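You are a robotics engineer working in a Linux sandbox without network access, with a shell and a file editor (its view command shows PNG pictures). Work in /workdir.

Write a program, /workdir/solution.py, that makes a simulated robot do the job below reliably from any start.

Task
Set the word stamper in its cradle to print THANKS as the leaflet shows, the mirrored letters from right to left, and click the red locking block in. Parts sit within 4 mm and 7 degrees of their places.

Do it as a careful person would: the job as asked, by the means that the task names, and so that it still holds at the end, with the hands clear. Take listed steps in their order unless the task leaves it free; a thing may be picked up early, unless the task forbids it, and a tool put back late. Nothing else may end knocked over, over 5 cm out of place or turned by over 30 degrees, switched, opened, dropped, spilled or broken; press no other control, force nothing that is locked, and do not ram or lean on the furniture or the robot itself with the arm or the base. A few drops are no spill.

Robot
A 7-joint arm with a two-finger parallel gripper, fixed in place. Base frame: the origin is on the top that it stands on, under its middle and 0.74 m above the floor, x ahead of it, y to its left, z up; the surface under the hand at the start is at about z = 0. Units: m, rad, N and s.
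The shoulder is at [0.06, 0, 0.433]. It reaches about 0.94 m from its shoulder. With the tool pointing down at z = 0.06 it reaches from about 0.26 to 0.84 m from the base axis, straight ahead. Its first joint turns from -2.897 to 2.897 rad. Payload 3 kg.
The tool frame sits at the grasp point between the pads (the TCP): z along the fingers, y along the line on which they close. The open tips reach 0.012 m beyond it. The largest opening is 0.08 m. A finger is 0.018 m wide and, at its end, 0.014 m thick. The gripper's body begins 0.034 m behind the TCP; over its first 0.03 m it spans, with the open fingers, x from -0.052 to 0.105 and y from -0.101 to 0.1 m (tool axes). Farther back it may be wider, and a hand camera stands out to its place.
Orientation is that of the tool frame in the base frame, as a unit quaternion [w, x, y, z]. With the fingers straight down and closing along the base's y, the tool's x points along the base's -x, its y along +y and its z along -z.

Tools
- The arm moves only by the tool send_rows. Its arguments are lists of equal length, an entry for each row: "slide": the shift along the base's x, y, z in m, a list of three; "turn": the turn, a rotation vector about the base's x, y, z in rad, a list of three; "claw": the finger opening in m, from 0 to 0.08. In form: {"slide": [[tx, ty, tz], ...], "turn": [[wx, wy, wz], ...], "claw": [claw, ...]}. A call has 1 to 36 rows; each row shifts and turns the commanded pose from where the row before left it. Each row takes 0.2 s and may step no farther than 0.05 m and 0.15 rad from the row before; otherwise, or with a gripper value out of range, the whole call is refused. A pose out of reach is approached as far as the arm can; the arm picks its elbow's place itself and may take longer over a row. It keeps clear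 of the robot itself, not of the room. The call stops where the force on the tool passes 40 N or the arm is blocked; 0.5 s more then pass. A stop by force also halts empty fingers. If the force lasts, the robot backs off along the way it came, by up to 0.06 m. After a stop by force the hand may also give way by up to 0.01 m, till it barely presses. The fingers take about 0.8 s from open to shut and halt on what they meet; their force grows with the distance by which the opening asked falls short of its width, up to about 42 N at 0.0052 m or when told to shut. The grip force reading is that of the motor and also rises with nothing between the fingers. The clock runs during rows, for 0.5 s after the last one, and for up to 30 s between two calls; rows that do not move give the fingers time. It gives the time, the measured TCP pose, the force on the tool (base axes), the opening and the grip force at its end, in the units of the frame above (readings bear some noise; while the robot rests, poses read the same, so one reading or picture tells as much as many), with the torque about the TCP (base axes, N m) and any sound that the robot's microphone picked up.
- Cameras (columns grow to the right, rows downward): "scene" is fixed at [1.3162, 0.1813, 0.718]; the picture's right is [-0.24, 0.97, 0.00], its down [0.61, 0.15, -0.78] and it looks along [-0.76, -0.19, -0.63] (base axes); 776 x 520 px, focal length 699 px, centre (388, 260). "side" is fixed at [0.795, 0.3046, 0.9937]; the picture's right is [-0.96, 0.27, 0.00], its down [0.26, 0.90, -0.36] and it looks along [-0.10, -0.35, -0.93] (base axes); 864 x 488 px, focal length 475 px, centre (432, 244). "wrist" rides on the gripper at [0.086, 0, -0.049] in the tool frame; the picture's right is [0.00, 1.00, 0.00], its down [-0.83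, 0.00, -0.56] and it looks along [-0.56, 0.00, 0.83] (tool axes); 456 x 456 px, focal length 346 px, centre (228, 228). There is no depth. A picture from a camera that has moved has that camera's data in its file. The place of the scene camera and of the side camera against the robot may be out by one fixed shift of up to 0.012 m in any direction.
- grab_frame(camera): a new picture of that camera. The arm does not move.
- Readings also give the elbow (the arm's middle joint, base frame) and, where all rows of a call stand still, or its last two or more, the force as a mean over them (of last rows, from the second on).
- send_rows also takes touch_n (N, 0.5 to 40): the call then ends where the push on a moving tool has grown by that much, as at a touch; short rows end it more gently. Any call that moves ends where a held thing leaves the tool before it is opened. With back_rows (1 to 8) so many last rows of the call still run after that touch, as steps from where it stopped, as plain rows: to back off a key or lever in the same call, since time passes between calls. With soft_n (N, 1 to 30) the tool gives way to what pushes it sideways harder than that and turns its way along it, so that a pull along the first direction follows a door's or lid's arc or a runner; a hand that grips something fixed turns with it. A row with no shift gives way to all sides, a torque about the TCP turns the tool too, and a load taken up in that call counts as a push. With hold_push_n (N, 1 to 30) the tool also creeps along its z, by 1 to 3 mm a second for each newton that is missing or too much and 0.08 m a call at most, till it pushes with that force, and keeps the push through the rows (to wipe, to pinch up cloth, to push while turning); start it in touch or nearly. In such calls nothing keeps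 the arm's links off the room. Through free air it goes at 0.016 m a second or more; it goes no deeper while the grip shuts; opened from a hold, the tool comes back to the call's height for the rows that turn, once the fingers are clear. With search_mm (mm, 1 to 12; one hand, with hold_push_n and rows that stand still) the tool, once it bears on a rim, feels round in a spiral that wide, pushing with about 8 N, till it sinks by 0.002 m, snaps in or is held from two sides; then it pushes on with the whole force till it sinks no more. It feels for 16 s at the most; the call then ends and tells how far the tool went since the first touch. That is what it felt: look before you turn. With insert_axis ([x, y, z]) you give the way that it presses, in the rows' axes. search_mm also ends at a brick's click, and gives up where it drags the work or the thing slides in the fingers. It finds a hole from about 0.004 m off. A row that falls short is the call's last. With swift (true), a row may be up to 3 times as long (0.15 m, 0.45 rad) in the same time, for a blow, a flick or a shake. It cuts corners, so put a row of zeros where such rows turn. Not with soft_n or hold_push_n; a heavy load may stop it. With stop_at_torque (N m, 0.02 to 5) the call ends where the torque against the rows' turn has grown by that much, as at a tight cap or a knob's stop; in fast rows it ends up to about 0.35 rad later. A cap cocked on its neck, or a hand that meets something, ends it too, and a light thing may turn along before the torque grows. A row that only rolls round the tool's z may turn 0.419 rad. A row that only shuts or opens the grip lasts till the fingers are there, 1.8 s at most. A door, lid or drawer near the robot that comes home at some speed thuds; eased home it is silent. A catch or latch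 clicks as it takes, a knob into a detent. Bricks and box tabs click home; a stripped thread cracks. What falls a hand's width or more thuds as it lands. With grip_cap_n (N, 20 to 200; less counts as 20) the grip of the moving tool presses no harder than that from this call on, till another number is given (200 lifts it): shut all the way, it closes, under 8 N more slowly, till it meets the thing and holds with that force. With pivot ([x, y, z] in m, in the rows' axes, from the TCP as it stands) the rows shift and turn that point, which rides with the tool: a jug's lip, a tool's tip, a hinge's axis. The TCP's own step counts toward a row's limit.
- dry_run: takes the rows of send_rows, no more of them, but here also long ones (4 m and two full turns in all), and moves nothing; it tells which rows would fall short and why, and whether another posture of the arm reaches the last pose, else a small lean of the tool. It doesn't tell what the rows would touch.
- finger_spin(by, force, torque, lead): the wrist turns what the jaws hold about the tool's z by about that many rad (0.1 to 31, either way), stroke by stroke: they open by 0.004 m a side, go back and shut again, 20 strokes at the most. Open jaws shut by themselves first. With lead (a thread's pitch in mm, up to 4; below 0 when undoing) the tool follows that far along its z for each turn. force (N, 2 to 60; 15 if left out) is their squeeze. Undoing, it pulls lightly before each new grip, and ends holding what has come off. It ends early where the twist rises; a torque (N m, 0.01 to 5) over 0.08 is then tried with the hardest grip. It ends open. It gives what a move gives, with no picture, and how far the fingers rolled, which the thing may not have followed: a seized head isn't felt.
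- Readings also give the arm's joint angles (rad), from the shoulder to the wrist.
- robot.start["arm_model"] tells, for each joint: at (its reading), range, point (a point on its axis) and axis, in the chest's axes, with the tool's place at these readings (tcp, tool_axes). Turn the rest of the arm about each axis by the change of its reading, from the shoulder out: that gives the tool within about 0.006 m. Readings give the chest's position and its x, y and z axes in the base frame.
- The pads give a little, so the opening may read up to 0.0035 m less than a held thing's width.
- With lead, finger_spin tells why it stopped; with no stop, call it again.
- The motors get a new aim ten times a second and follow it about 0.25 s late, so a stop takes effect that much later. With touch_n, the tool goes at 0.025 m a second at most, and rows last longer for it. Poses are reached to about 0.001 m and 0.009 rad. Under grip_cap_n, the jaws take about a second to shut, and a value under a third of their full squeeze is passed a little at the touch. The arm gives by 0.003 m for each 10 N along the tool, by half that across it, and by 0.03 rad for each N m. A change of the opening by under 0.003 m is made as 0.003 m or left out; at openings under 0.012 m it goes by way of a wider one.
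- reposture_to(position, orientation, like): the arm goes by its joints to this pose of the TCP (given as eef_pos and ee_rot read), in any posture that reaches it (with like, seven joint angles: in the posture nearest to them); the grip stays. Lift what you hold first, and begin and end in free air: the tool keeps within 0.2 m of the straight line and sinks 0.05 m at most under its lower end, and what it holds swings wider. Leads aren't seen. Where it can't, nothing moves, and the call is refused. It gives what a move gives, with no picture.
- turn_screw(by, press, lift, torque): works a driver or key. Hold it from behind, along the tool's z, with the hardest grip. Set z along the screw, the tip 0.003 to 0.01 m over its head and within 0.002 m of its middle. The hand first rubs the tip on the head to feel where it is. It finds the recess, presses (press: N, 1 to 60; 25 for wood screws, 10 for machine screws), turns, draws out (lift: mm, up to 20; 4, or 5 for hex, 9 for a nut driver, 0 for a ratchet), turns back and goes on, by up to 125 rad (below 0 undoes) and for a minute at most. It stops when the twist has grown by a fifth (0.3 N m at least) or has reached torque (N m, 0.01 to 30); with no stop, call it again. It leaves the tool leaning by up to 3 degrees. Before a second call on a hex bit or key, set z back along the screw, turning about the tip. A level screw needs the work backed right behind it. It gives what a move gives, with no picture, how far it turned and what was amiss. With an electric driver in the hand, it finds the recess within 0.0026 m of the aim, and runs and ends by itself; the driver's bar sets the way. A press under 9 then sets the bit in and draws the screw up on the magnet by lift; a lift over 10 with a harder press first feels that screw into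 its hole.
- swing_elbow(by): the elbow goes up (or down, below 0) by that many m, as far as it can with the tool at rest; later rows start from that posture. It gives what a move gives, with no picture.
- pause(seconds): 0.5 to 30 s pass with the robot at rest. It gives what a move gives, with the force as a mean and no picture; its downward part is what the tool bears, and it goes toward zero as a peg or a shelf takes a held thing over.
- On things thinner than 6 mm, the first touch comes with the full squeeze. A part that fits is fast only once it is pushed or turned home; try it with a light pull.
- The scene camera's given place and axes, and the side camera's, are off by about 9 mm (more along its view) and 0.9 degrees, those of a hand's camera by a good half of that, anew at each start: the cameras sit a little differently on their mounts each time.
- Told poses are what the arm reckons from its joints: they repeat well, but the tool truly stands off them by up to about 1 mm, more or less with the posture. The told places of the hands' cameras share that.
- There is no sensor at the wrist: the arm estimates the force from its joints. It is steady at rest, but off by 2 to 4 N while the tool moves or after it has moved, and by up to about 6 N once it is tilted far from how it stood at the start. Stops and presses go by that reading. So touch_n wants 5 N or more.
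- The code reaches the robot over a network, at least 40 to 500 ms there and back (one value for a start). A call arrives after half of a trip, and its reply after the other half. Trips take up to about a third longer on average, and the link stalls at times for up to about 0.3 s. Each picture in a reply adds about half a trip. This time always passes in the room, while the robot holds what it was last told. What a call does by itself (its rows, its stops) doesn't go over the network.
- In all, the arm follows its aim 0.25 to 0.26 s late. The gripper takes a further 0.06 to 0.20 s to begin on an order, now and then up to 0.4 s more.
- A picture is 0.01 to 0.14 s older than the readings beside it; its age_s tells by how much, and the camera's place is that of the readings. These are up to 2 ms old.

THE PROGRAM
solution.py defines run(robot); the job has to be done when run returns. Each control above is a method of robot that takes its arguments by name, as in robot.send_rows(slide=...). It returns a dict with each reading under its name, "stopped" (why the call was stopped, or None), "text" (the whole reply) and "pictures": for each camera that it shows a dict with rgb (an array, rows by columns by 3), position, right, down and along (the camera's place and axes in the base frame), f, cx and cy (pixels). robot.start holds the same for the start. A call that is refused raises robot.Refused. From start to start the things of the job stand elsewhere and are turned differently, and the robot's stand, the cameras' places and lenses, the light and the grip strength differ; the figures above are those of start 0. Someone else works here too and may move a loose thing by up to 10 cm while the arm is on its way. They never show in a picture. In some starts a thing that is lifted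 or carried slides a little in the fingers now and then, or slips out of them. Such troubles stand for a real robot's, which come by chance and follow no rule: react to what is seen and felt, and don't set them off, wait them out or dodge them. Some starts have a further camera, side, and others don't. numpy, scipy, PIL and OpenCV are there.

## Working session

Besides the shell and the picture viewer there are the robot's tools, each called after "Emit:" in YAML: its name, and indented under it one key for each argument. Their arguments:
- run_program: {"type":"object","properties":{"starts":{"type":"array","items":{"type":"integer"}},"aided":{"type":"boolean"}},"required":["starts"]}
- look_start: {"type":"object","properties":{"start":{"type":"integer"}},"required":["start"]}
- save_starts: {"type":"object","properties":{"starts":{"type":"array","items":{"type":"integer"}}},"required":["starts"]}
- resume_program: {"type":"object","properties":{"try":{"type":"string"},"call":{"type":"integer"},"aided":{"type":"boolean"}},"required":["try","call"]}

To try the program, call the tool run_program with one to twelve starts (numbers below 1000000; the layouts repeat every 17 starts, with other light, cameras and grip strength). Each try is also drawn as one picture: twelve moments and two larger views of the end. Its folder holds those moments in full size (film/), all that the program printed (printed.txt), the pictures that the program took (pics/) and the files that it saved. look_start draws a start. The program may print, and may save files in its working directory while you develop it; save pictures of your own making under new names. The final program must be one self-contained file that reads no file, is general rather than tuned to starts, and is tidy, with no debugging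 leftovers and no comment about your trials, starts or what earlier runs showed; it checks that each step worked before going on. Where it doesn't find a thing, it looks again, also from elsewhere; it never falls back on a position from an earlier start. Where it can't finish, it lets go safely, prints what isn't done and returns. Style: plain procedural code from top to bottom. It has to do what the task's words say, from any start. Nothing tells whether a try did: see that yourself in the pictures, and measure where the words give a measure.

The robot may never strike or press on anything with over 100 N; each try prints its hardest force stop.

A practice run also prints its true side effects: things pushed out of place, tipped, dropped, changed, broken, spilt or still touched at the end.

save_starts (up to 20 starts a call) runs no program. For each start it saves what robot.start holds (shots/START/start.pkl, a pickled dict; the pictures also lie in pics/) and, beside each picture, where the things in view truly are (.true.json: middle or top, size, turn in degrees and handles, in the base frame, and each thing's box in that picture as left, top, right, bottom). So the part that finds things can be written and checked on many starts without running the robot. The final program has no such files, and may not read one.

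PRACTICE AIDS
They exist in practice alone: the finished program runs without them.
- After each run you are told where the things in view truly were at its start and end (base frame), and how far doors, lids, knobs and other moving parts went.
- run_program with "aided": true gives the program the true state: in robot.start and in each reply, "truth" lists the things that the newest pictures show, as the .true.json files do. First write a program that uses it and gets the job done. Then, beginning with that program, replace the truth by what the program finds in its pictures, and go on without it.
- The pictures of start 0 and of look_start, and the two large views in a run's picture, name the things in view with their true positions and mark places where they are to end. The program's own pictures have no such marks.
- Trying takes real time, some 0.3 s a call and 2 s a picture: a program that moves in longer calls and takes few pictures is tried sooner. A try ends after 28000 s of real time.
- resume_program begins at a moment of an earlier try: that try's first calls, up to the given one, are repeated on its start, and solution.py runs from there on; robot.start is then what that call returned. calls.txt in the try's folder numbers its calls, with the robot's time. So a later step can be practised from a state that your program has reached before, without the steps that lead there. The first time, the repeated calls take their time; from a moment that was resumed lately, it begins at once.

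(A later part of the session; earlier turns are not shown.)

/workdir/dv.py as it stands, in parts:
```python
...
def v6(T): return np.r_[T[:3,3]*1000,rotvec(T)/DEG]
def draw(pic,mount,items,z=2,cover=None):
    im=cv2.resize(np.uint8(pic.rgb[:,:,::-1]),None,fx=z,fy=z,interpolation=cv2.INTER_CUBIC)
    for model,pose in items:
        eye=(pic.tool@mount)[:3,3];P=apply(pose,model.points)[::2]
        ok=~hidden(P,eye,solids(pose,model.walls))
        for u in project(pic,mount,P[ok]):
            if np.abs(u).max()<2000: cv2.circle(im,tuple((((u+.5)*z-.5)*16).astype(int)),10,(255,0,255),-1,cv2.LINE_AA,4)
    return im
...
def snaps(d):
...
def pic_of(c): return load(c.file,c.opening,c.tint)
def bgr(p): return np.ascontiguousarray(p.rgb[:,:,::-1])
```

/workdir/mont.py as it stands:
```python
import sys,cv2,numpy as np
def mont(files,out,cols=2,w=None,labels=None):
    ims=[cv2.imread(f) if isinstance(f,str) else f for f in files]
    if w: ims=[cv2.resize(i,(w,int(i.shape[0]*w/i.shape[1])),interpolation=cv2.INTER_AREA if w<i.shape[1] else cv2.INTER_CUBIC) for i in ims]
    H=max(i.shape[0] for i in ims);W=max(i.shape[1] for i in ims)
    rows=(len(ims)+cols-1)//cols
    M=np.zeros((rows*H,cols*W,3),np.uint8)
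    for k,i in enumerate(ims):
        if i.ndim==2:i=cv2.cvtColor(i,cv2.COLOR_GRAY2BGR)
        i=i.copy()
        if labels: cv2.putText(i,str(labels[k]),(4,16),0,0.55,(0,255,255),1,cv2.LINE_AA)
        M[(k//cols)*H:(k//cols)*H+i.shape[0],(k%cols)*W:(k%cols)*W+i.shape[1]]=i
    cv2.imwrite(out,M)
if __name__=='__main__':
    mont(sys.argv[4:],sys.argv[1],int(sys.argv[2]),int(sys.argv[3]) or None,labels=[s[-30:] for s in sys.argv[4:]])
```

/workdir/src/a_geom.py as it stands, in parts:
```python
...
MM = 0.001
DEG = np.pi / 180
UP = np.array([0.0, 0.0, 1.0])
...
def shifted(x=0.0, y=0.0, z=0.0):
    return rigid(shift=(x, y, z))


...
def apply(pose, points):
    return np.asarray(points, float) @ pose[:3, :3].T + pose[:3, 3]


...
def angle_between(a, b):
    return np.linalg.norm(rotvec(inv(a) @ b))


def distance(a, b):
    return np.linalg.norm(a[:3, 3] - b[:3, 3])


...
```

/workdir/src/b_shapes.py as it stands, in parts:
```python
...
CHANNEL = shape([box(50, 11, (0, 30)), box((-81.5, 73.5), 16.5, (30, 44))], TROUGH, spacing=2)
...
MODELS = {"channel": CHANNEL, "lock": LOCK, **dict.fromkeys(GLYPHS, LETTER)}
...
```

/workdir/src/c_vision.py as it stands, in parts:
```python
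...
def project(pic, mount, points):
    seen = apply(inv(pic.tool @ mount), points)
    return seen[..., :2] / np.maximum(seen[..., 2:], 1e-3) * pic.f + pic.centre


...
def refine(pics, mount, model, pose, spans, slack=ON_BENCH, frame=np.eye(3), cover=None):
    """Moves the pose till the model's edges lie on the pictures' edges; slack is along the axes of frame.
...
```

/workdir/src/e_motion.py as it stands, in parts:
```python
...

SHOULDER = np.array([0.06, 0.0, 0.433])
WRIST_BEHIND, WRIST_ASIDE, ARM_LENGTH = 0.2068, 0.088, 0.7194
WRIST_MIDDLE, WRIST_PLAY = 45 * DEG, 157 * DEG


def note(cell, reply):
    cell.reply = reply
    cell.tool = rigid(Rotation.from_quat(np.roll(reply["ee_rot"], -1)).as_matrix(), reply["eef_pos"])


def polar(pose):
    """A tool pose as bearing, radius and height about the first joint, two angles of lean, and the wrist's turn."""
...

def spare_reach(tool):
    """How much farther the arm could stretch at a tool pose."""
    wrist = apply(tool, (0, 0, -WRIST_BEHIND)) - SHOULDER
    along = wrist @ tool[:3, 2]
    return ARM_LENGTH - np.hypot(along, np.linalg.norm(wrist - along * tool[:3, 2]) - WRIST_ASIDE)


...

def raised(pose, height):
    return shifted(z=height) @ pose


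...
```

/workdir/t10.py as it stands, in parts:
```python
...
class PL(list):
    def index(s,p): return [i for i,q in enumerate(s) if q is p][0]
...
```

```bash
cd /workdir && cut -c1-200 runs/010_start2/log.txt | sed -n '1,48p'; echo ...; grep -n "plan lock" -m1 -A100 runs/010_start2/log.txt | cut -d- -f2- | grep -v line | cut -c1-700
```

```text
[9] untwist [0.635, 0.438, 0.0, 2.155, -2.157, -0.101, -1.129]
[11] mount [-7.7 -4.2  8.9  0.6 -0.4  0.1] cradle [ 455.6  393.     0.4    0.2   -0.1 -135. ] 11 0.20708309567742694
[11] plan channel [1.04 0.7  0.04 0.   0.   0.78] 0.047 False
[13] track channel 0.58 [ 0.2  0.2  0.   0.   0.  -0. ]
[13] track channel 0.57 [-0.   0.  -0.2  0.   0.  -0. ]
[13] grip channel 0.0328 42.3 [2.9, -0.1, 0.2] [ 0.2 -0.2  2.2 -0.   0.3  0.1]
[14] hold channel 0.65 [ 0.2  0.3  0.1 -0.1 -0.1 -0.1]
[14]    slid? 0.73 [-2.6  0.1 -0.2 -0.1 -0.5  0. ]
[14] seat cradle 0.91 [-0.3  0.1 -0.  -0.  -0.   0. ]
[14]    line [ 0.4 -0.2 -0.5  0.   0.1 -0.3] [ 0.1  0.1 -2.2  0.1 -0.3 -0.3]
[14]    line [ 0.3  0.   0.3  0.3 -0.3  0.2] [-0.3  0.3 -1.6  0.1 -0.4  0. ]
[15] hold channel 0.66 [ 0.1 -0.  -0.1 -0.1  0.  -0.1]
[15]    slid? 0.73 [-2.8 -0.1 -0.2 -0.1 -0.2  0. ]
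[15] seat cradle 0.84 [-0.1  0.2 -0.  -0.  -0.  -0. ]
[15]    line [-0.3  0.5 -0.4 -0.2  0.2  0. ] [-0.6  0.3 -1.9 -0.2 -0.1 -0.2]
[15]    line [-0.7 -0.8  0.4 -0.2  0.2  0. ] [-0.4 -0.2 -1.5 -0.1 -0.3 -0.2]
[15]    line [ 0.1  0.6  0.3  0.2 -0.3  0. ] [ 0.3  0.6 -1.8  0.1 -0.5 -0.2]
[15]    line [ 0.8 -0.6 -0.5 -0.1  0.1 -0.4] [ 0.2  0.1 -2.1 -0.1 -0.3 -0.2]
[15]    line [-0.4  0.3 -0.4 -0.  -0.1  0.2] [-0.6  0.6 -1.5  0.  -0.4  0.1]
[15] short stopped in row 6: the force on the tool changed by as much as was asked; the commanded pose now lies on the row's line, as far along as the tool got [ -0.   -0.2 -12.4  -0.2  -0.4   0.4] [2
[15] down False [ 0.6  0.3 15.9  0.2 -0.7 -0.2] [2.5, -0.7, -1.9]
[16] hold channel 0.43 [-0.1  0.   0.4 -0.  -0.   0.1]
[16]    slid? 0.77 [-2.9 -0.  -0.2 -0.1 -2.4  0.2]
[16] seat cradle 0.95 [ 0.1  0.1 -0.1 -0.  -0.   0. ]
[16]    line [ 0.5 -0.2  0.3  0.   0.3  0.3] [ 0.7 -0.1  0.1 -0.1 -0.4  0.4]
[16]    line [ 0.1 -0.  -0.4  0.2 -0.  -0.1] [ 0.2  0.  -0.3 -0.2 -0.7  0.1]
[17] hold channel 0.82 [ 0.  -0.  -0.  -0.1 -0.   0. ]
[17] seat cradle 0.9 [ 0.1 -0.2 -0.  -0.  -0.  -0. ]
[17]    line [-0.4 -0.3 -0.   0.1 -0.  -0.1] [ 0.1  0.   0.1 -0.3 -0.7  0.2]
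[17]    line [ 0.5  0.3  0.1  0.1 -0.  -0.1] [ 0.5  0.3  0.1 -0.4 -0.7  0.3]
[17]    line [-0.5 -0.2 -0.1  0.1 -0.  -0.1] [-0.   0.   0.  -0.4 -0.6  0.4]
[17]    line [ 0.5 -0.2 -0.4 -0.5  0.   0.1] [ 0.4  0.2  0.2 -0.5 -0.6  0.5]
[17] short stopped in row 5: the force on the tool changed by as much as was asked; the commanded pose now lies on the row's line, as far along as the tool got [  1.1  -0.1 -14.1  -0.1   0.9  -0. ] [1
[17] down False [-0.8  0.4 16.   0.1  0.3 -0.3] [1.6, 1.3, -1.7]
[18] hold channel 0.8 [ 0.  -0.  -0.  -0.1 -0.  -0. ]
[18] seat cradle 0.87 [-0.2 -0.1 -0.  -0.  -0.  -0. ]
[18]    line [ 0.4 -0.1  0.2 -0.2  0.   0.3] [ 1.   0.2 -0.4 -0.2  0.4  0.2]
[19] hold channel 0.83 [-0.   0.   0.1 -0.1 -0.  -0. ]
[19] seat cradle 0.9 [ 0.4  0.2 -0.  -0.  -0.   0. ]
[19]    line [ 0.8 -0.4 -0.3 -0.3  0.  -0.2] [ 0.6  0.3 -0.7  0.   0.3 -0.1]
[19]    line [-0.8  0.1 -0.6  0.3 -0.1 -0.2] [-0.2  0.8 -0.4  0.3  0.3  0.1]
[19]    line [-0.   0.4  0.3  0.1  0.3  0.3] [ 0.5  0.7  0.2 -0.   0.4  0.3]
[19]    line [ 0.6  0.1  0.2 -0.2  0.1 -0.2] [ 0.6  0.3 -0.1 -0.1  0.1 -0. ]
[19]    line [-0.3 -0.6  0.1  0.1 -0.3 -0.2] [-0.   0.2 -0.2  0.1  0.   0.2]
[19] down True [ 0.4  0.5  2.9  0.2  0.2 -0.3] [1.1, 0.6, -1.4]
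[19] home True [-0.4  0.1 -0.5 -0.1 -0.1 -0.1] [1.3, -2.3, 1.5]
[20] seat channel 0.69 [-0.3 -1.1  0.5 -0.1 -0.   0.1]
[20] plan T [ 0.79  0.4   0.02 -0.    0.    0.95] 0.0322 False
...
0.17  0.05  1.25] 0.037 [ 1.03  0.62  0.02 -0.17  0.    1.57]
[57] plan lock [ 0.6   0.68  0.02 -0.54  0.15 -1.85] 0.032 [ 1.03  0.6   0.02 -0.   -0.84  3.14]
[59] track lock 0.9 [-0.6  0.2 -0.4  0.1  0.  -0. ]
[59] track lock 0.88 [-0.2  0.   1.4  0.2  0.   0. ]
[59] grip lock 0.0231 42.7 [1.2, -0.3, 2.6] [ 1.1  2.9  2.3  0.2 -0.2  0.5]
[59] dry would fall short: row 31, 32, 33, 34, 35, 36 (row 31: joint 6 at its end (1 is at the shoulder); short by 0.009 m and 0.157 rad; another posture of the arm reaches the last pose)
[59] untwist [1.491, 1.292, -1.145, 1.428, 0.609, 1.208, 1.682]
[60] hold lock 0.96 [ 0.2  0.   0.2 -0.  -0.  -0. ]
[60] short None [ 8.7 -0.3 -8.4 -0.1 -0.1 -0.2] [2.8, 2.8, 0.2] [-0.176, 1.569, 0.983, 1.974, -2.866, 0.693, -1.587]
[60] plan lock [ 1.03  0.61  0.02 -0.    0.    0.  ] 0.038 False
[60] untwist [-0.375, 1.122, 1.21, 2.365, -2.515, 0.686, -1.569]
[62] track lock 0.84 [ 0.8  0.2  0.2  0.   0.  -1.3]
[62] track lock 0.79 [-1.3 -0.1  0.9  0.  -0.   0.5]
[62] grip lock 0.023 42.6 [3.2, 0.5, 1.2] [ 0.2  0.   0.1 -0.2 -0.1  0.1]
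[63] hold lock 0.76 [ 0.3 -0.   0.3 -0.   0.  -0. ]
[63] seat channel 0.87 [ 0.4  1.1 -0.1 -0.  -0.   0.7]
[64] hold lock 0.82 [ 0.1  0.   0.4  0.  -0.  -0. ]
[64] seat channel 0.81 [ 0.5 -0.2  0.   0.   0.  -0. ]
[64] down True [-0.4  0.3  2.8 -0.1  0.2  0.2] [0.1, 1.3, 1.9]
[64] home True [-0.5  0.3  1.4 -0.1  0.2  0.2] [1.1, 0.7, 6.2]
[64] press [-0.7  0.2  1.3  0.   0.3  0.2] [1.1, -0.5, 10.3] "time: 441.6\neef_pos: [0.5006, 0.4386, 0.0727]\nee_rot: [-0.002, 0.922, 0.386, 0.002]\nwrist_force: [1.1, -0.5, 10.3]\nft_torque: [-0.17, 0.15, 0.14]\nopening: 0.023\ngrasp_force: 41.6\njoint angles: [0.236, 0.955, 0.545, 1.803, -0.81, 0.618, -2.655]\nelbow: [0.3401, 0.1109, 0.558]\njoints allow a turn about the tool's z of: [5.76, -1.047]\nchest position: [-0.0, -0.0001, 0.433]\nchest axes: [[1.0, 0.0, 0.0001], [0.0, 1.0, 0.0001], [-0.0001, -0.0001, 1.0]]"
[65] short None [ 1.9  0.4 -5.8  0.1  0.1 -0.3] [1.0, 3.0, 14.6] [0.237, 0.958, 0.545, 1.799, -0.81, 0.614, -2.656]
[65] press [-1.7  0.1  1.  -0.2  0.4  0.2] [1.0, 3.0, 14.6] "time: 443.0\neef_pos: [0.5013, 0.4393, 0.0724]\nee_rot: [-0.004, 0.923, 0.386, 0.002]\nwrist_force: [1.0, 3.0, 14.6]\nft_torque: [-0.37, 0.16, 0.11]\nopening: 0.023\ngrasp_force: 42.1\njoint angles: [0.237, 0.958, 0.545, 1.799, -0.81, 0.614, -2.656]\nelbow: [0.3412, 0.1121, 0.557]\njoints allow a turn about the tool's z of: [5.76, -1.047]\nchest position: [-0.0, -0.0002, 0.433]\nchest axes: [[1.0, 0.0, 0.0002], [0.0, 1.0, 0.0002], [-0.0002, -0.0002, 1.0]]"
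[66] press [-1.2  0.2  0.1  0.2 -0.  -0.2] [0.1, -2.7, 15.7] "time: 444.4\neef_pos: [0.501, 0.439, 0.0715]\nee_rot: [0.0, 0.924, 0.383, 0.0]\nwrist_force: [0.1, -2.7, 15.7]\nft_torque: [-0.35, 0.33, 0.25]\nopening: 0.023\ngrasp_force: 42.4\njoint angles: [0.241, 0.96, 0.543, 1.794, -0.806, 0.625, -2.651]\nelbow: [0.3401, 0.113, 0.5571]\njoints allow a turn about the tool's z of: [5.76, -1.047]\nchest position: [-0.0, -0.0002, 0.433]\nchest axes: [[1.0, 0.0, 0.0002], [0.0, 1.0, 0.0002], [-0.0002, -0.0002, 1.0]]\nheard: snap"
[67] press [-1.6  0.2  0.   0.2 -0.  -0.2] [1.0, -1.4, 19.3] "time: 445.9\neef_pos: [0.5013, 0.4393, 0.0714]\nee_rot: [0.0, 0.924, 0.383, 0.0]\nwrist_force: [1.0, -1.4, 19.3]\nft_torque: [-0.31, 0.35, 0.17]\nopening: 0.023\ngrasp_force: 41.7\njoint angles: [0.241, 0.96, 0.543, 1.792, -0.806, 0.627, -2.653]\nelbow: [0.341, 0.1131, 0.556]\njoints allow a turn about the tool's z of: [5.76, -1.047]\nchest position: [-0.0, -0.0002, 0.433]\nchest axes: [[1.0, 0.0, 0.0003], [0.0, 1.0, 0.0003], [-0.0003, -0.0003, 1.0]]"
[68] short None [-2.   0.3  5.9 -0.  -0.3  0.5] [2.0, 1.0, -0.7] [0.225, 0.925, 0.562, 1.819, -0.789, 0.644, -2.651]
[69] seat channel 0.79 [-0.4 -0.4 -0.  -0.   0.  -0.3]
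```

View /workdir/runs/010_start2/film.png

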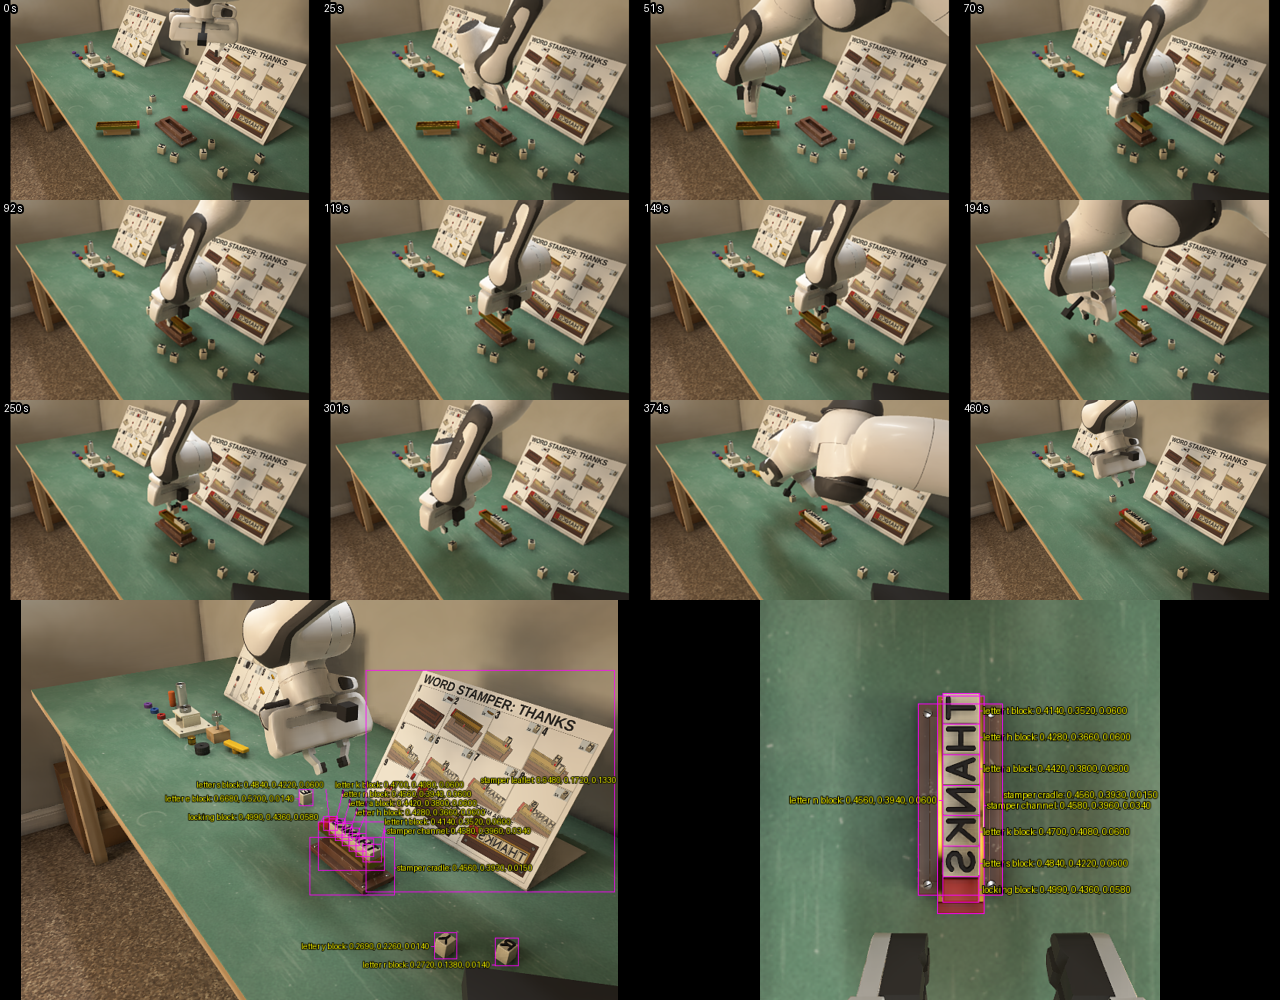

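```bash
cd /workdir && grep -v "line \|seat" runs/010_start2/log.txt | sed -n '21,140p' | grep -v "short stopped\|track\|press" | cut -c1-130 | awk '/plan lock/{exit}1'; cat > t11.py <<'E'
from dv import *
S=snaps('runs/010_start2');ims=[]
for n,k in ((12,'channel'),(13,'channel'),(20,'channel'),(22,'channel')):
    c=S[n];p=pic_of(c);ims.append(draw(p,c.mount,[(CHANNEL,S[n+1].poses['channel'])],z=3)[:,250:1150])
mont(ims,'v/a.png',4,500)
E
python t11.py
```

```text
[19] home True [-0.4  0.1 -0.5 -0.1 -0.1 -0.1] [1.3, -2.3, 1.5]
[20] plan T [ 0.79  0.4   0.02 -0.    0.    0.95] 0.0322 False
[22] grip T 0.023 42.6 [1.4, 0.2, 1.9] [ 0.2 -0.1 -0.6  0.  -0.2  0. ]
[23] hold T 0.63 [ 0.1  0.1  0.  -0.   0.  -0. ]
[23]    slid? 0.98 [-0.4  0.   0.7 -0.   3.6  0. ]
[24] hold T 0.99 [ 0.  0. -0.  0.  0. -0.]
[24] down True [ 0.5  0.4  2.7 -0.1 -0.2 -0.3] [-1.0, -0.1, -0.1]
[24] home True [-1.2 -0.2  0.5  0.2  0.3 -0.3] [1.1, 0.8, 3.6]
[25] plan H [0.98 0.51 0.02 0.   0.   1.81] 0.0322 False
[27] grip H 0.023 42.2 [-0.4, 0.4, 1.0] [ 0.9 -0.4 -0.4 -0.1 -0.5  0.1]
[28] hold H 0.59 [-0.1 -0.  -0.2  0.   0.  -0. ]
[28]    slid? 0.96 [-1.   0.   1.4  0.   3.  -0. ]
[29] hold H 0.98 [ 0. -0. -0. -0.  0.  0.]
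[29] down True [ 1.   0.1  3.   0.1 -0.3 -0.1] [-1.2, -0.2, 1.5]
[29] home True [-1.2  0.   0.7 -0.2  0.2 -0.3] [1.5, 1.5, 3.6]
[30] plan A [ 0.79  0.72  0.02 -0.   -0.   -0.44] 0.0342 [1.03 0.62 0.02 0.   0.   0.  ]
[32] grip A 0.0192 41.7 [1.6, 0.2, 2.0] [-1.1 -0.8 -0.5 -0.2 -0.   0.1]
[33] hold A 0.71 [ 0.   0.   0.3  0.  -0.   0. ]
[33]    slid? 0.83 [-0.9  0.1  1.1  0.   3.1 -0. ]
[33] plan A [ 1.03  0.62  0.02 -0.    0.   -1.57] 0.0382 False
[35] grip A 0.023 42.5 [2.0, 3.0, 1.5] [-1.   0.3 -1.2 -0.2 -0.3 -0.3]
[36] hold A 0.65 [-0.1 -0.1 -0.3  0.   0.   0. ]
[36]    slid? 0.93 [-1.6 -0.   0.7  0.   3.  -0. ]
[37] hold A 0.98 [ 0.1  0.  -0.   0.   0.   0. ]
[37] down True [ 0.6  0.   2.7  0.2  0.2 -0. ] [1.1, 0.0, 0.0]
[37] home True [-0.4  0.1  0.9  0.  -0.2 -0. ] [0.6, 0.1, 3.9]
[38] plan N [0.35 0.31 0.02 0.   0.   1.92] 0.0382 False
[40] grip N 0.023 42.0 [-0.6, 1.6, 2.1] [ 0.  -1.1 -1.3  0.1 -0.1 -0.3]
[41] hold N 0.75 [ 0.1 -0.   0.  -0.   0.   0. ]
[42] hold N 0.71 [ 0.  0. -0. -0.  0.  0.]
[42]    slid? 0.99 [-1.   0.   0.9 -0.   3.   0. ]
[42] down True [ 0.4  0.   2.7  0.1 -0.2 -0.2] [0.8, 0.9, -0.3]
[42] home True [-1.2  0.   0.5 -0.1  0.2  0.2] [1.1, -0.6, 4.6]
[43] plan K [ 0.99  0.45  0.02 -0.    0.   -1.18] 0.0382 [ 1.08  0.59  0.02 -0.   -0.    0.  ]
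[45] grip K 0.0231 41.4 [2.7, 0.8, 2.6] [-1.1  1.2  0.5 -0.  -0.1  0.1]
[46] hold K 0.73 [-0.  -0.   0.2  0.   0.   0. ]
[46] plan K [ 1.08  0.59  0.02 -0.    0.    3.14] 0.0382 False
[48] grip K 0.0231 41.5 [-0.9, 3.3, 0.2] [ 2.9  1.1  2.  -0.1 -0.2  0.4]
[49] hold K 0.68 [ 0.  -0.1 -0.1 -0.   0.   0. ]
[49]    slid? 0.97 [-1.9  0.   0.8  0.   3.5 -0. ]
[50] hold K 0.9 [ 0.1 -0.   0.  -0.   0.   0. ]
[50] down True [ 0.3  0.6  2.4 -0.1  0.3  0.3] [0.0, 1.1, 2.2]
[50] home True [-0.6 -0.2  0.4  0.3 -0.2 -0.3] [0.0, -0.9, 1.9]
[51] plan S [ 0.65  0.42  0.02 -0.    0.    1.09] 0.0382 False
[53] grip S 0.0231 41.8 [0.8, 1.6, 1.5] [-1.5 -2.6  1.9 -0.1 -0.2  0.3]
[54] hold S 0.65 [ 0.1  0.   0.1  0.  -0.  -0. ]
[54]    slid? 0.99 [-0.8  0.   1.1  0.   3.7 -0. ]
[55] hold S 0.93 [-0.1  0.   0.   0.  -0.  -0. ]
[55] down True [ 0.1 -0.2  1.8  0.2 -0.1  0.2] [0.6, -0.4, 1.6]
[55] home True [-0.2  0.2  0.8 -0.2 -0.1 -0.2] [2.1, 1.5, 1.3]
```

View /workdir/v/a.png

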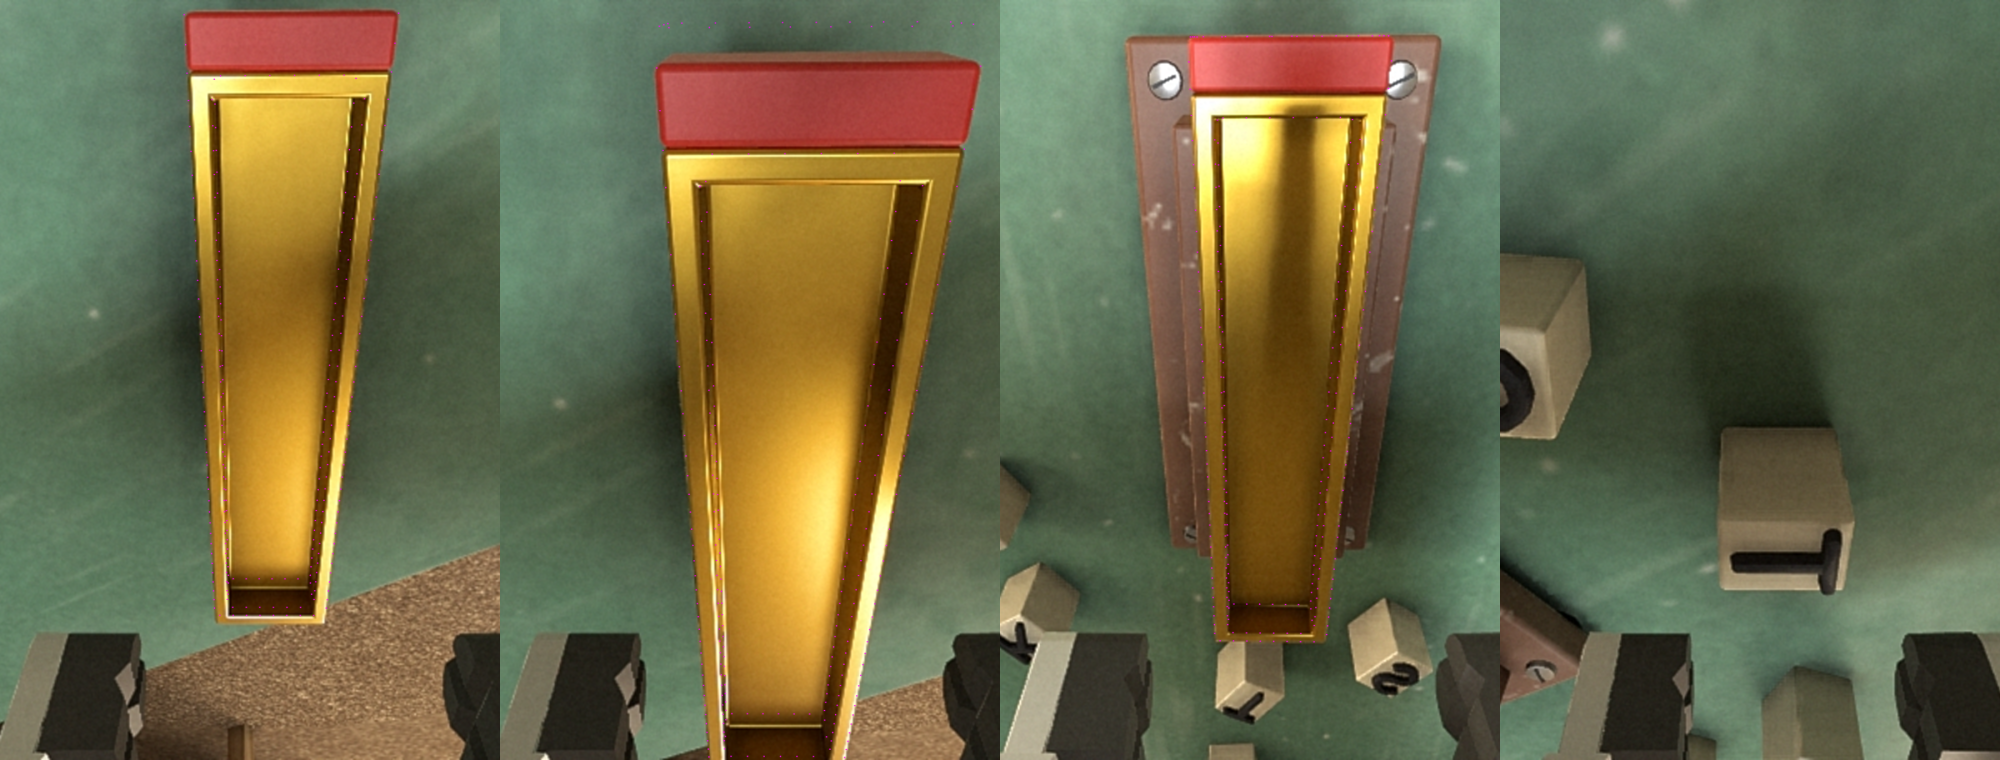

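```bash
cd /workdir && cat > t12.py <<'E'
from dv import *
S=snaps('runs/010_start2');ims=[]
for n in (23,28,54,63):
    c=S[n];p=pic_of(c);M=MODELS[c.held];pose=p.tool@c.in_hand
    im=cv2.resize(bgr(p),None,fx=5,fy=5,interpolation=cv2.INTER_CUBIC)
    for u in project(p,c.mount,apply(pose,M.points[::3])): cv2.circle(im,tuple(((u+.5)*5).astype(int).tolist()),2,(255,0,255),-1)
    print(v6(c.in_hand))
    ims.append(im[-1000:,850:1650])
mont(ims,'v/a.png',4,500)
E
python t12.py
```

```text
[  -2.67    0.     12.29   -0.   -180.     -0.  ]
[  -3.45   -0.     12.08   -0.   -180.     -0.  ]
[  -1.     -0.      9.84   -0.   -180.      0.  ]
[  -4.17   -0.     12.9     0.   -180.     -0.  ]
```

View /workdir/v/a.png

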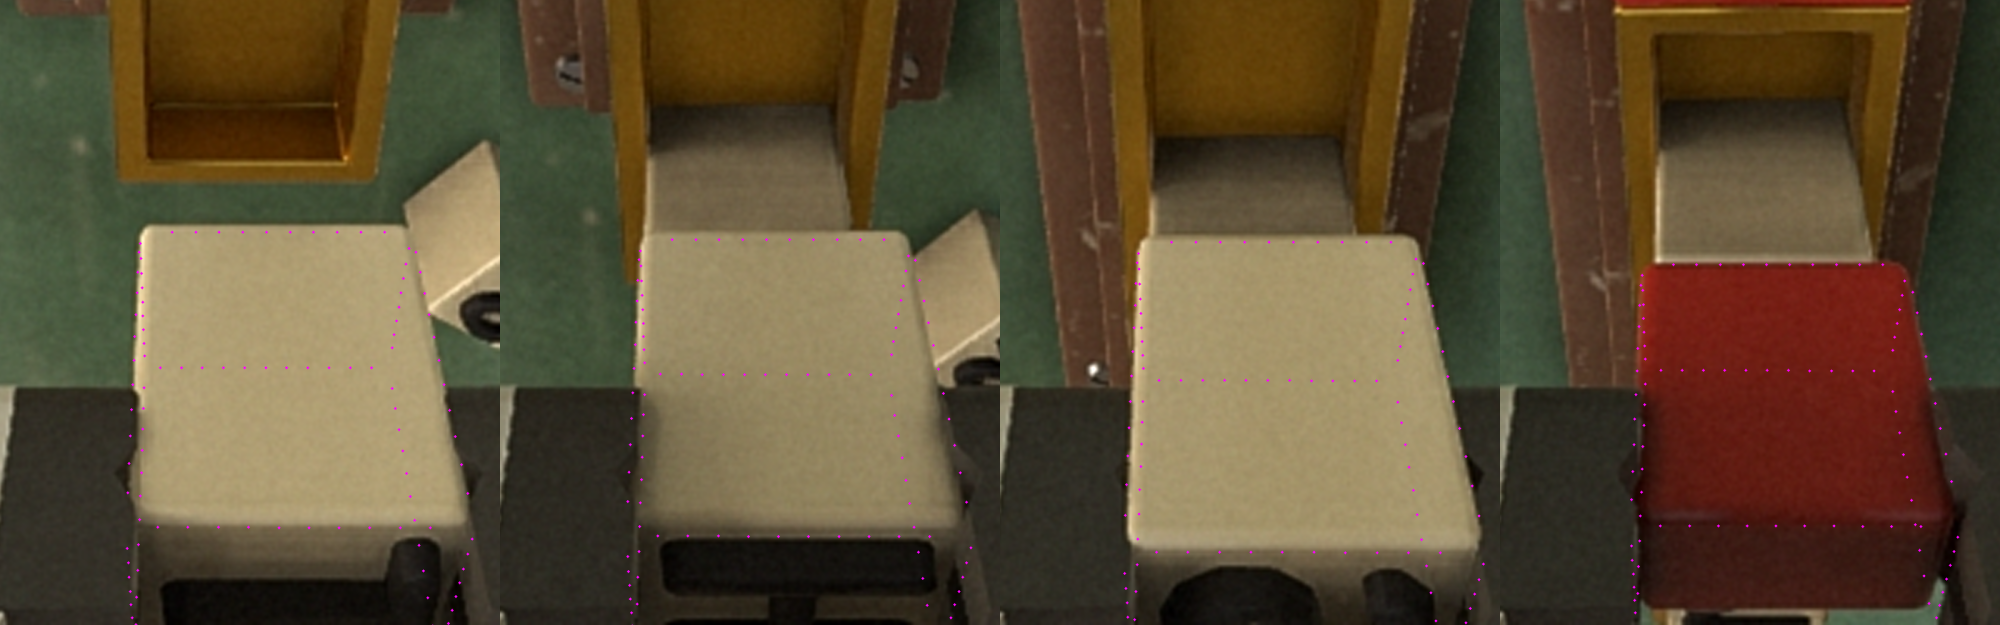

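```bash
cd /workdir && cat > t13.py <<'E'
from dv import *
S=snaps('runs/010_start2');ims=[]
for n in (20,18,12):
    c=S[n];p=pic_of(c);pose=S[n+1].poses['channel'] if not c.held else p.tool@S[n+1].in_hand
    if n==12: pose=refine([p],c.mount,CHANNEL,pose@shifted(.003),(4,3,2,2))[0]
    y,x=np.mgrid[20:-20:-.1,-90:90:.1]*MM
    im=cv2.remap(bgr(p),project(p,c.mount,apply(pose,np.dstack([x,y,0*x+.044]))).astype('f4'),None,cv2.INTER_CUBIC)
    for X in (-81.5,-73.5,-69.6,69.6,73.5): cv2.line(im,(int((X+90)*10),130),(int((X+90)*10),200),(255,0,255))
    for Y in (-16.5,-12.6,12.6,16.5):
        for X in (250,600,1400): cv2.line(im,(X,int((20-Y)*10)),(X+80,int((20-Y)*10)),(255,0,255))
    ims.append(im)
cv2.imwrite('v/a.png',np.vstack(ims))
E
python t13.py
```

```text
(no output)
```

View /workdir/v/a.png

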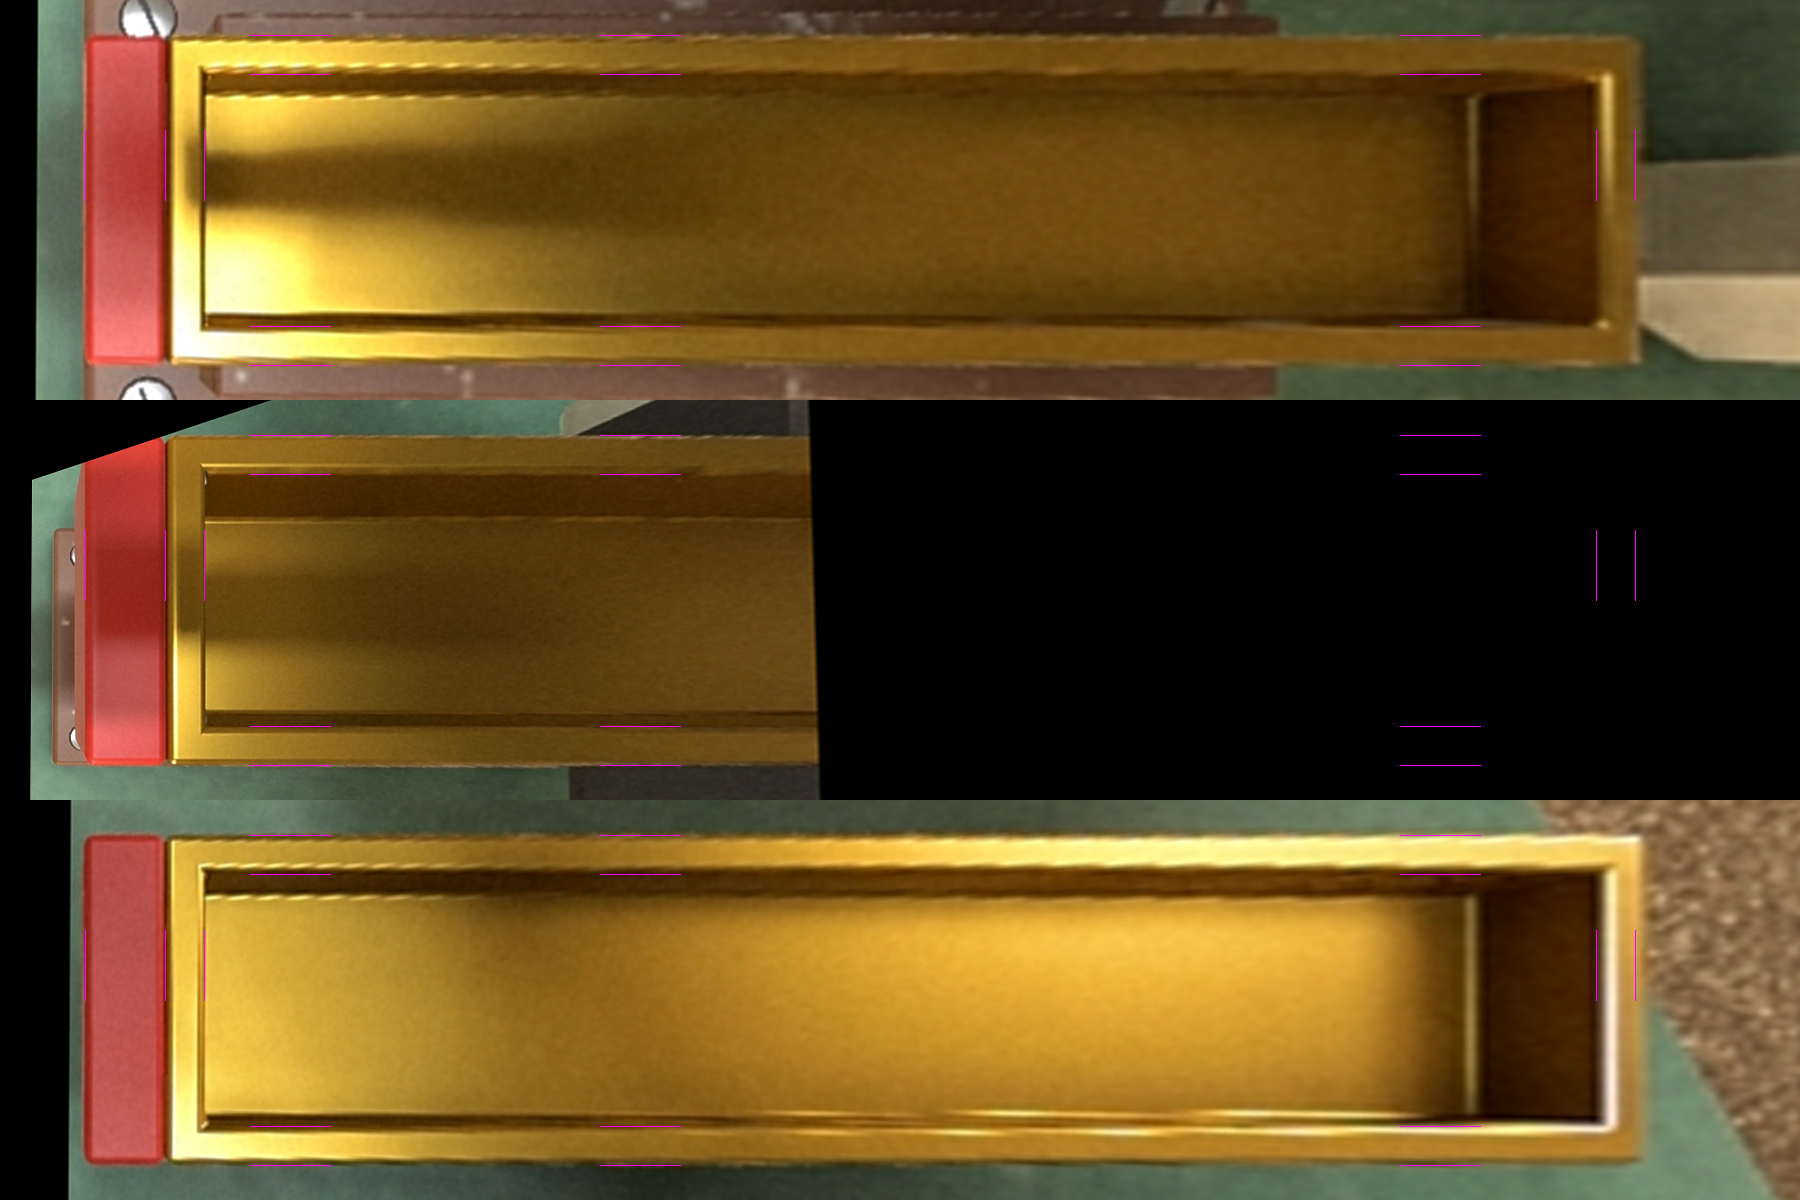

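```bash
cd /workdir && python - <<'E'
s=open('src/e_motion.py').read()
a=s.index('SHOULDER =');b=s.index('def note')
s=s[:a]+'''SHOULDER = np.array([0.06, 0.0, 0.433])
UPPER_ARM, FOREARM = complex(0.316, 0.0825), complex(0.384, -0.0825)
WRIST_BEHIND, WRIST_ASIDE = 0.2068, 0.088
JOINT_LOW = np.array([-2.86, -1.72, -2.86, 0.10, -2.86, -0.57, -3.64])
JOINT_HIGH = np.array([2.86, 1.72, 2.86, 3.03, 2.86, 3.12, 2.07])
WRIST_MIDDLE = 45 * DEG


'''+s[b:]
a=s.index('def spare_reach');b=s.index('def raised')
s=s[:a]+'''def posture(tool):
    """The arm's plain posture, elbow up, at a tool pose: joint angles, elbow, wrist and reach to spare; or None."""
    roll = np.linspace(JOINT_LOW[6], JOINT_HIGH[6], 400)
    aside = np.stack([-np.cos(roll), np.sin(roll), 0 * roll], 1) @ tool[:3, :3].T
    wrist = apply(tool, (0, 0, -WRIST_BEHIND)) - WRIST_ASIDE * aside - SHOULDER
    bearing = np.arctan2(wrist[:, 1], wrist[:, 0])
    outward = np.stack([np.cos(bearing), np.sin(bearing), 0 * roll], 1)
    target = wrist[:, 2] + 1j * np.hypot(wrist[:, 0], wrist[:, 1])
    upper, fore, span = abs(UPPER_ARM), abs(FOREARM), np.abs(target)
    bend = np.arccos(np.clip((upper ** 2 + span ** 2 - fore ** 2) / (2 * upper * span), -1, 1))
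    elbow = upper * np.exp(1j * (np.angle(target) - bend))
    shoulder_pitch, fore_pitch = np.angle(elbow / UPPER_ARM), np.angle((target - elbow) / FOREARM) % (2 * np.pi)
    along = np.cos(fore_pitch)[:, None] * UP + np.sin(fore_pitch)[:, None] * outward
    hinge, level = np.cross(aside, tool[:3, 2]), np.cross(UP, outward)
    joints = np.stack([bearing, shoulder_pitch, 0 * roll, fore_pitch - shoulder_pitch,
                       np.arctan2((np.cross(level, hinge) * along).sum(1), (level * hinge).sum(1)),
                       np.arctan2((along * aside).sum(1), along @ tool[:3, 2]), roll], 1)
    skew, spare = (along * hinge).sum(1), upper + fore - span
    fits = ((skew * np.roll(skew, 1) <= 0) & (spare > 2 * MM) & (np.abs(joints[:, 4]) < 1.9)
            & (joints > JOINT_LOW + 0.09).all(1) & (joints < JOINT_HIGH - 0.09).all(1))
    if not fits.any():
        return None
    k = np.argmin(np.where(fits, np.abs(joints[:, 4]), np.inf))
    return SimpleNamespace(joints=joints[k], elbow=SHOULDER + elbow[k].real * UP + elbow[k].imag * outward[k],
                           wrist=SHOULDER + wrist[k], spare=spare[k])


def in_reach(tool):
    return posture(tool) is not None


'''+s[b:]
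open('src/e_motion.py','w').write(s)
E
cat > t14.py <<'E'
from dv import *
S=snaps(sys.argv[1]);last=None
for n,c in S.items():
    p=pic_of(c);t=time.time();q=posture(p.tool);t=time.time()-t
    if last is not None and distance(last,p.tool)<.05 and angle_between(last,p.tool)<.2: continue
    last=p.tool
    print(n,polar(p.tool),np.array(c.joints),q and q.joints[4:])
print(t)
E
python t14.py runs/010_start2
```

```text
1 [0.68 0.54 0.51 0.   0.49 0.  ] [ 0.64  0.3   0.04  1.42 -0.01  1.92  0.01] [0.   1.92 0.01]
2 [ 0.8   0.41  0.36 -0.    0.5  -0.  ] [ 0.69 -0.04  0.11  2.25  0.    1.42  0.  ] [-0.    1.42  0.01]
3 [ 0.81  0.65  0.36  0.    0.35 -0.  ] [ 0.75  0.63  0.07  1.29 -0.04  1.57  0.02] [0.   1.57 0.01]
4 [ 0.8   0.61  0.17 -0.    0.59 -0.  ] [ 0.75  0.93  0.07  1.3  -0.05  1.51  0.03] [-0.    1.51  0.01]
5 [ 0.7   0.52  0.17 -0.   -0.    0.  ] [ 0.65  0.41  0.04  2.31 -0.05  0.42  0.04] [-0.01  0.42  0.01]
6 [ 0.91  0.52  0.17 -0.   -0.01 -0.  ] [ 0.78  0.42  0.11  2.3  -0.11  0.42  0.08] [-0.01  0.41  0.01]
7 [ 0.8   0.57  0.1  -0.   -0.    0.  ] [ 0.73  0.66  0.06  2.1  -0.11  0.38  0.08] [-0.01  0.38  0.01]
8 [ 0.82  0.57  0.14 -0.3   0.    1.55] [ 0.74  0.6   0.11  2.06 -0.67  0.6  -0.96] [-0.59  0.57 -1.01]
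9 [ 0.8   0.54  0.15  0.   -0.5   3.14] [ 0.45  0.57  0.21  2.11 -2.34  0.02 -1.01] [-0.02 -0.38 -3.12]
10 [ 0.72  0.62  0.16  0.   -0.    3.14] [ 0.7   0.62  0.01  1.93 -0.01  0.59 -3.13] [-0.    0.59 -3.14]
11 [ 0.81  0.57  0.1  -0.   -0.    3.14] [ 0.78  0.68  0.02  2.07 -0.03  0.4  -3.12] [-0.02  0.39 -3.12]
12 [ 1.04  0.7   0.11 -0.    0.    0.77] [ 1.36  0.97 -0.37  1.52  0.46  0.75 -1.02] [-0.01  0.69 -0.76]
14 [ 0.78  0.56  0.1  -0.   -0.01  3.14] [ 0.75  0.65  0.03  2.13 -0.06  0.35 -3.1 ] [-0.02  0.34 -3.12]
21 [ 0.79  0.4   0.1   0.01 -0.    0.96] [ 1.08  0.47 -0.14  2.6   0.74  0.11 -1.53] [ 0.15  0.05 -1.08]
23 [ 0.78  0.51  0.11 -0.    0.    3.15] [ 0.75  0.53  0.03  2.33 -0.07  0.29 -3.1 ] [-0.02  0.29 -3.12]
26 [0.98 0.51 0.1  0.   0.   1.81] [ 1.16  0.59 -0.14  2.29  0.29  0.28 -2.03] [-0.01  0.26 -1.81]
28 [ 0.78  0.52  0.11 -0.    0.    3.13] [ 0.73  0.56  0.04  2.26 -0.09  0.33 -3.07] [-0.02  0.32 -3.11]
31 [ 0.79  0.72  0.09 -0.   -0.   -0.44] [ 1.19  1.15 -0.55  1.32  0.67  0.85  0.12] [-0.01  0.74  0.45]
33 [ 1.03  0.62  0.05  0.   -0.    0.01] [ 1.42  0.95 -0.38  1.79  0.64  0.53 -0.41] [-0.    0.43 -0.01]
34 [ 1.03  0.62  0.1  -0.01 -0.01 -1.57] [ 1.69  0.96 -0.68  1.81  0.91  0.7   1.02] [-0.02  0.49  1.58]
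36 [ 0.78  0.54  0.11 -0.01 -0.    3.15] [ 0.72  0.59  0.05  2.19 -0.1   0.36 -3.07] [-0.02  0.36 -3.12]
39 [0.35 0.31 0.1  0.   0.   1.92] [ 0.3   0.39  0.16  2.86  0.5  -0.12 -2.32] [-0.04 -0.13 -1.89]
41 [ 0.78  0.56  0.11 -0.    0.    3.14] [ 0.86  0.63 -0.07  2.12  0.1   0.41 -3.2 ] [-0.01  0.4  -3.12]
44 [ 0.99  0.45  0.09 -0.   -0.   -1.17] [ 1.79  0.69 -0.62  2.38  1.16  0.41  0.35] [-0.03  0.13  1.2 ]
46 [ 1.08  0.59  0.05 -0.   -0.   -0.01] [ 1.55  0.92 -0.42  1.89  0.76  0.49 -0.49] [-0.    0.36  0.01]
47 [ 1.08  0.6   0.09 -0.   -0.    3.14] [ 1.    0.73  0.07  1.97 -0.12  0.44 -3.06] [-0.02  0.43 -3.12]
49 [0.78 0.59 0.11 0.   0.   3.14] [ 0.77  0.68  0.02  2.01 -0.02  0.45 -3.12] [-0.    0.45 -3.14]
52 [ 0.65  0.43  0.09  0.   -0.01  1.09] [ 0.99  0.51 -0.2   2.52  0.72  0.15 -1.64] [ 0.04  0.09 -1.12]
54 [0.78 0.61 0.11 0.   0.   3.13] [ 0.76  0.71  0.02  1.96 -0.02  0.48 -3.12] [-0.01  0.47 -3.12]
57 [ 0.61  0.68  0.09 -0.16  0.05  1.23] [ 1.02  1.03 -0.45  1.51  0.35  0.76 -1.34] [-0.25  0.74 -1.01]
58 [ 0.65  0.69  0.08 -0.53  0.18 -1.91] [ 1.42  1.52 -1.07  1.2   0.71  1.18  1.8 ] None
60 [ 1.03  0.6   0.05 -0.   -0.84  3.15] [ 0.01  1.29  0.87  1.98 -2.85  0.62 -1.26] None
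61 [ 1.03  0.61  0.1  -0.   -0.    0.01] [ 0.94  0.75  0.08  1.93 -0.13  0.47  0.08] [-0.02  0.46  0.01]
63 [ 0.78  0.62  0.11 -0.    0.    3.13] [ 0.2   0.88  0.59  1.84 -0.76  0.67 -2.66] [-0.01  0.51 -3.12]
70 [ 0.8   0.61  0.19  0.01  0.59 -0.01] [ 0.7   0.87  0.13  1.35 -0.08  1.53  0.06] [0.01 1.52 0.01]
0.0006618499755859375
```

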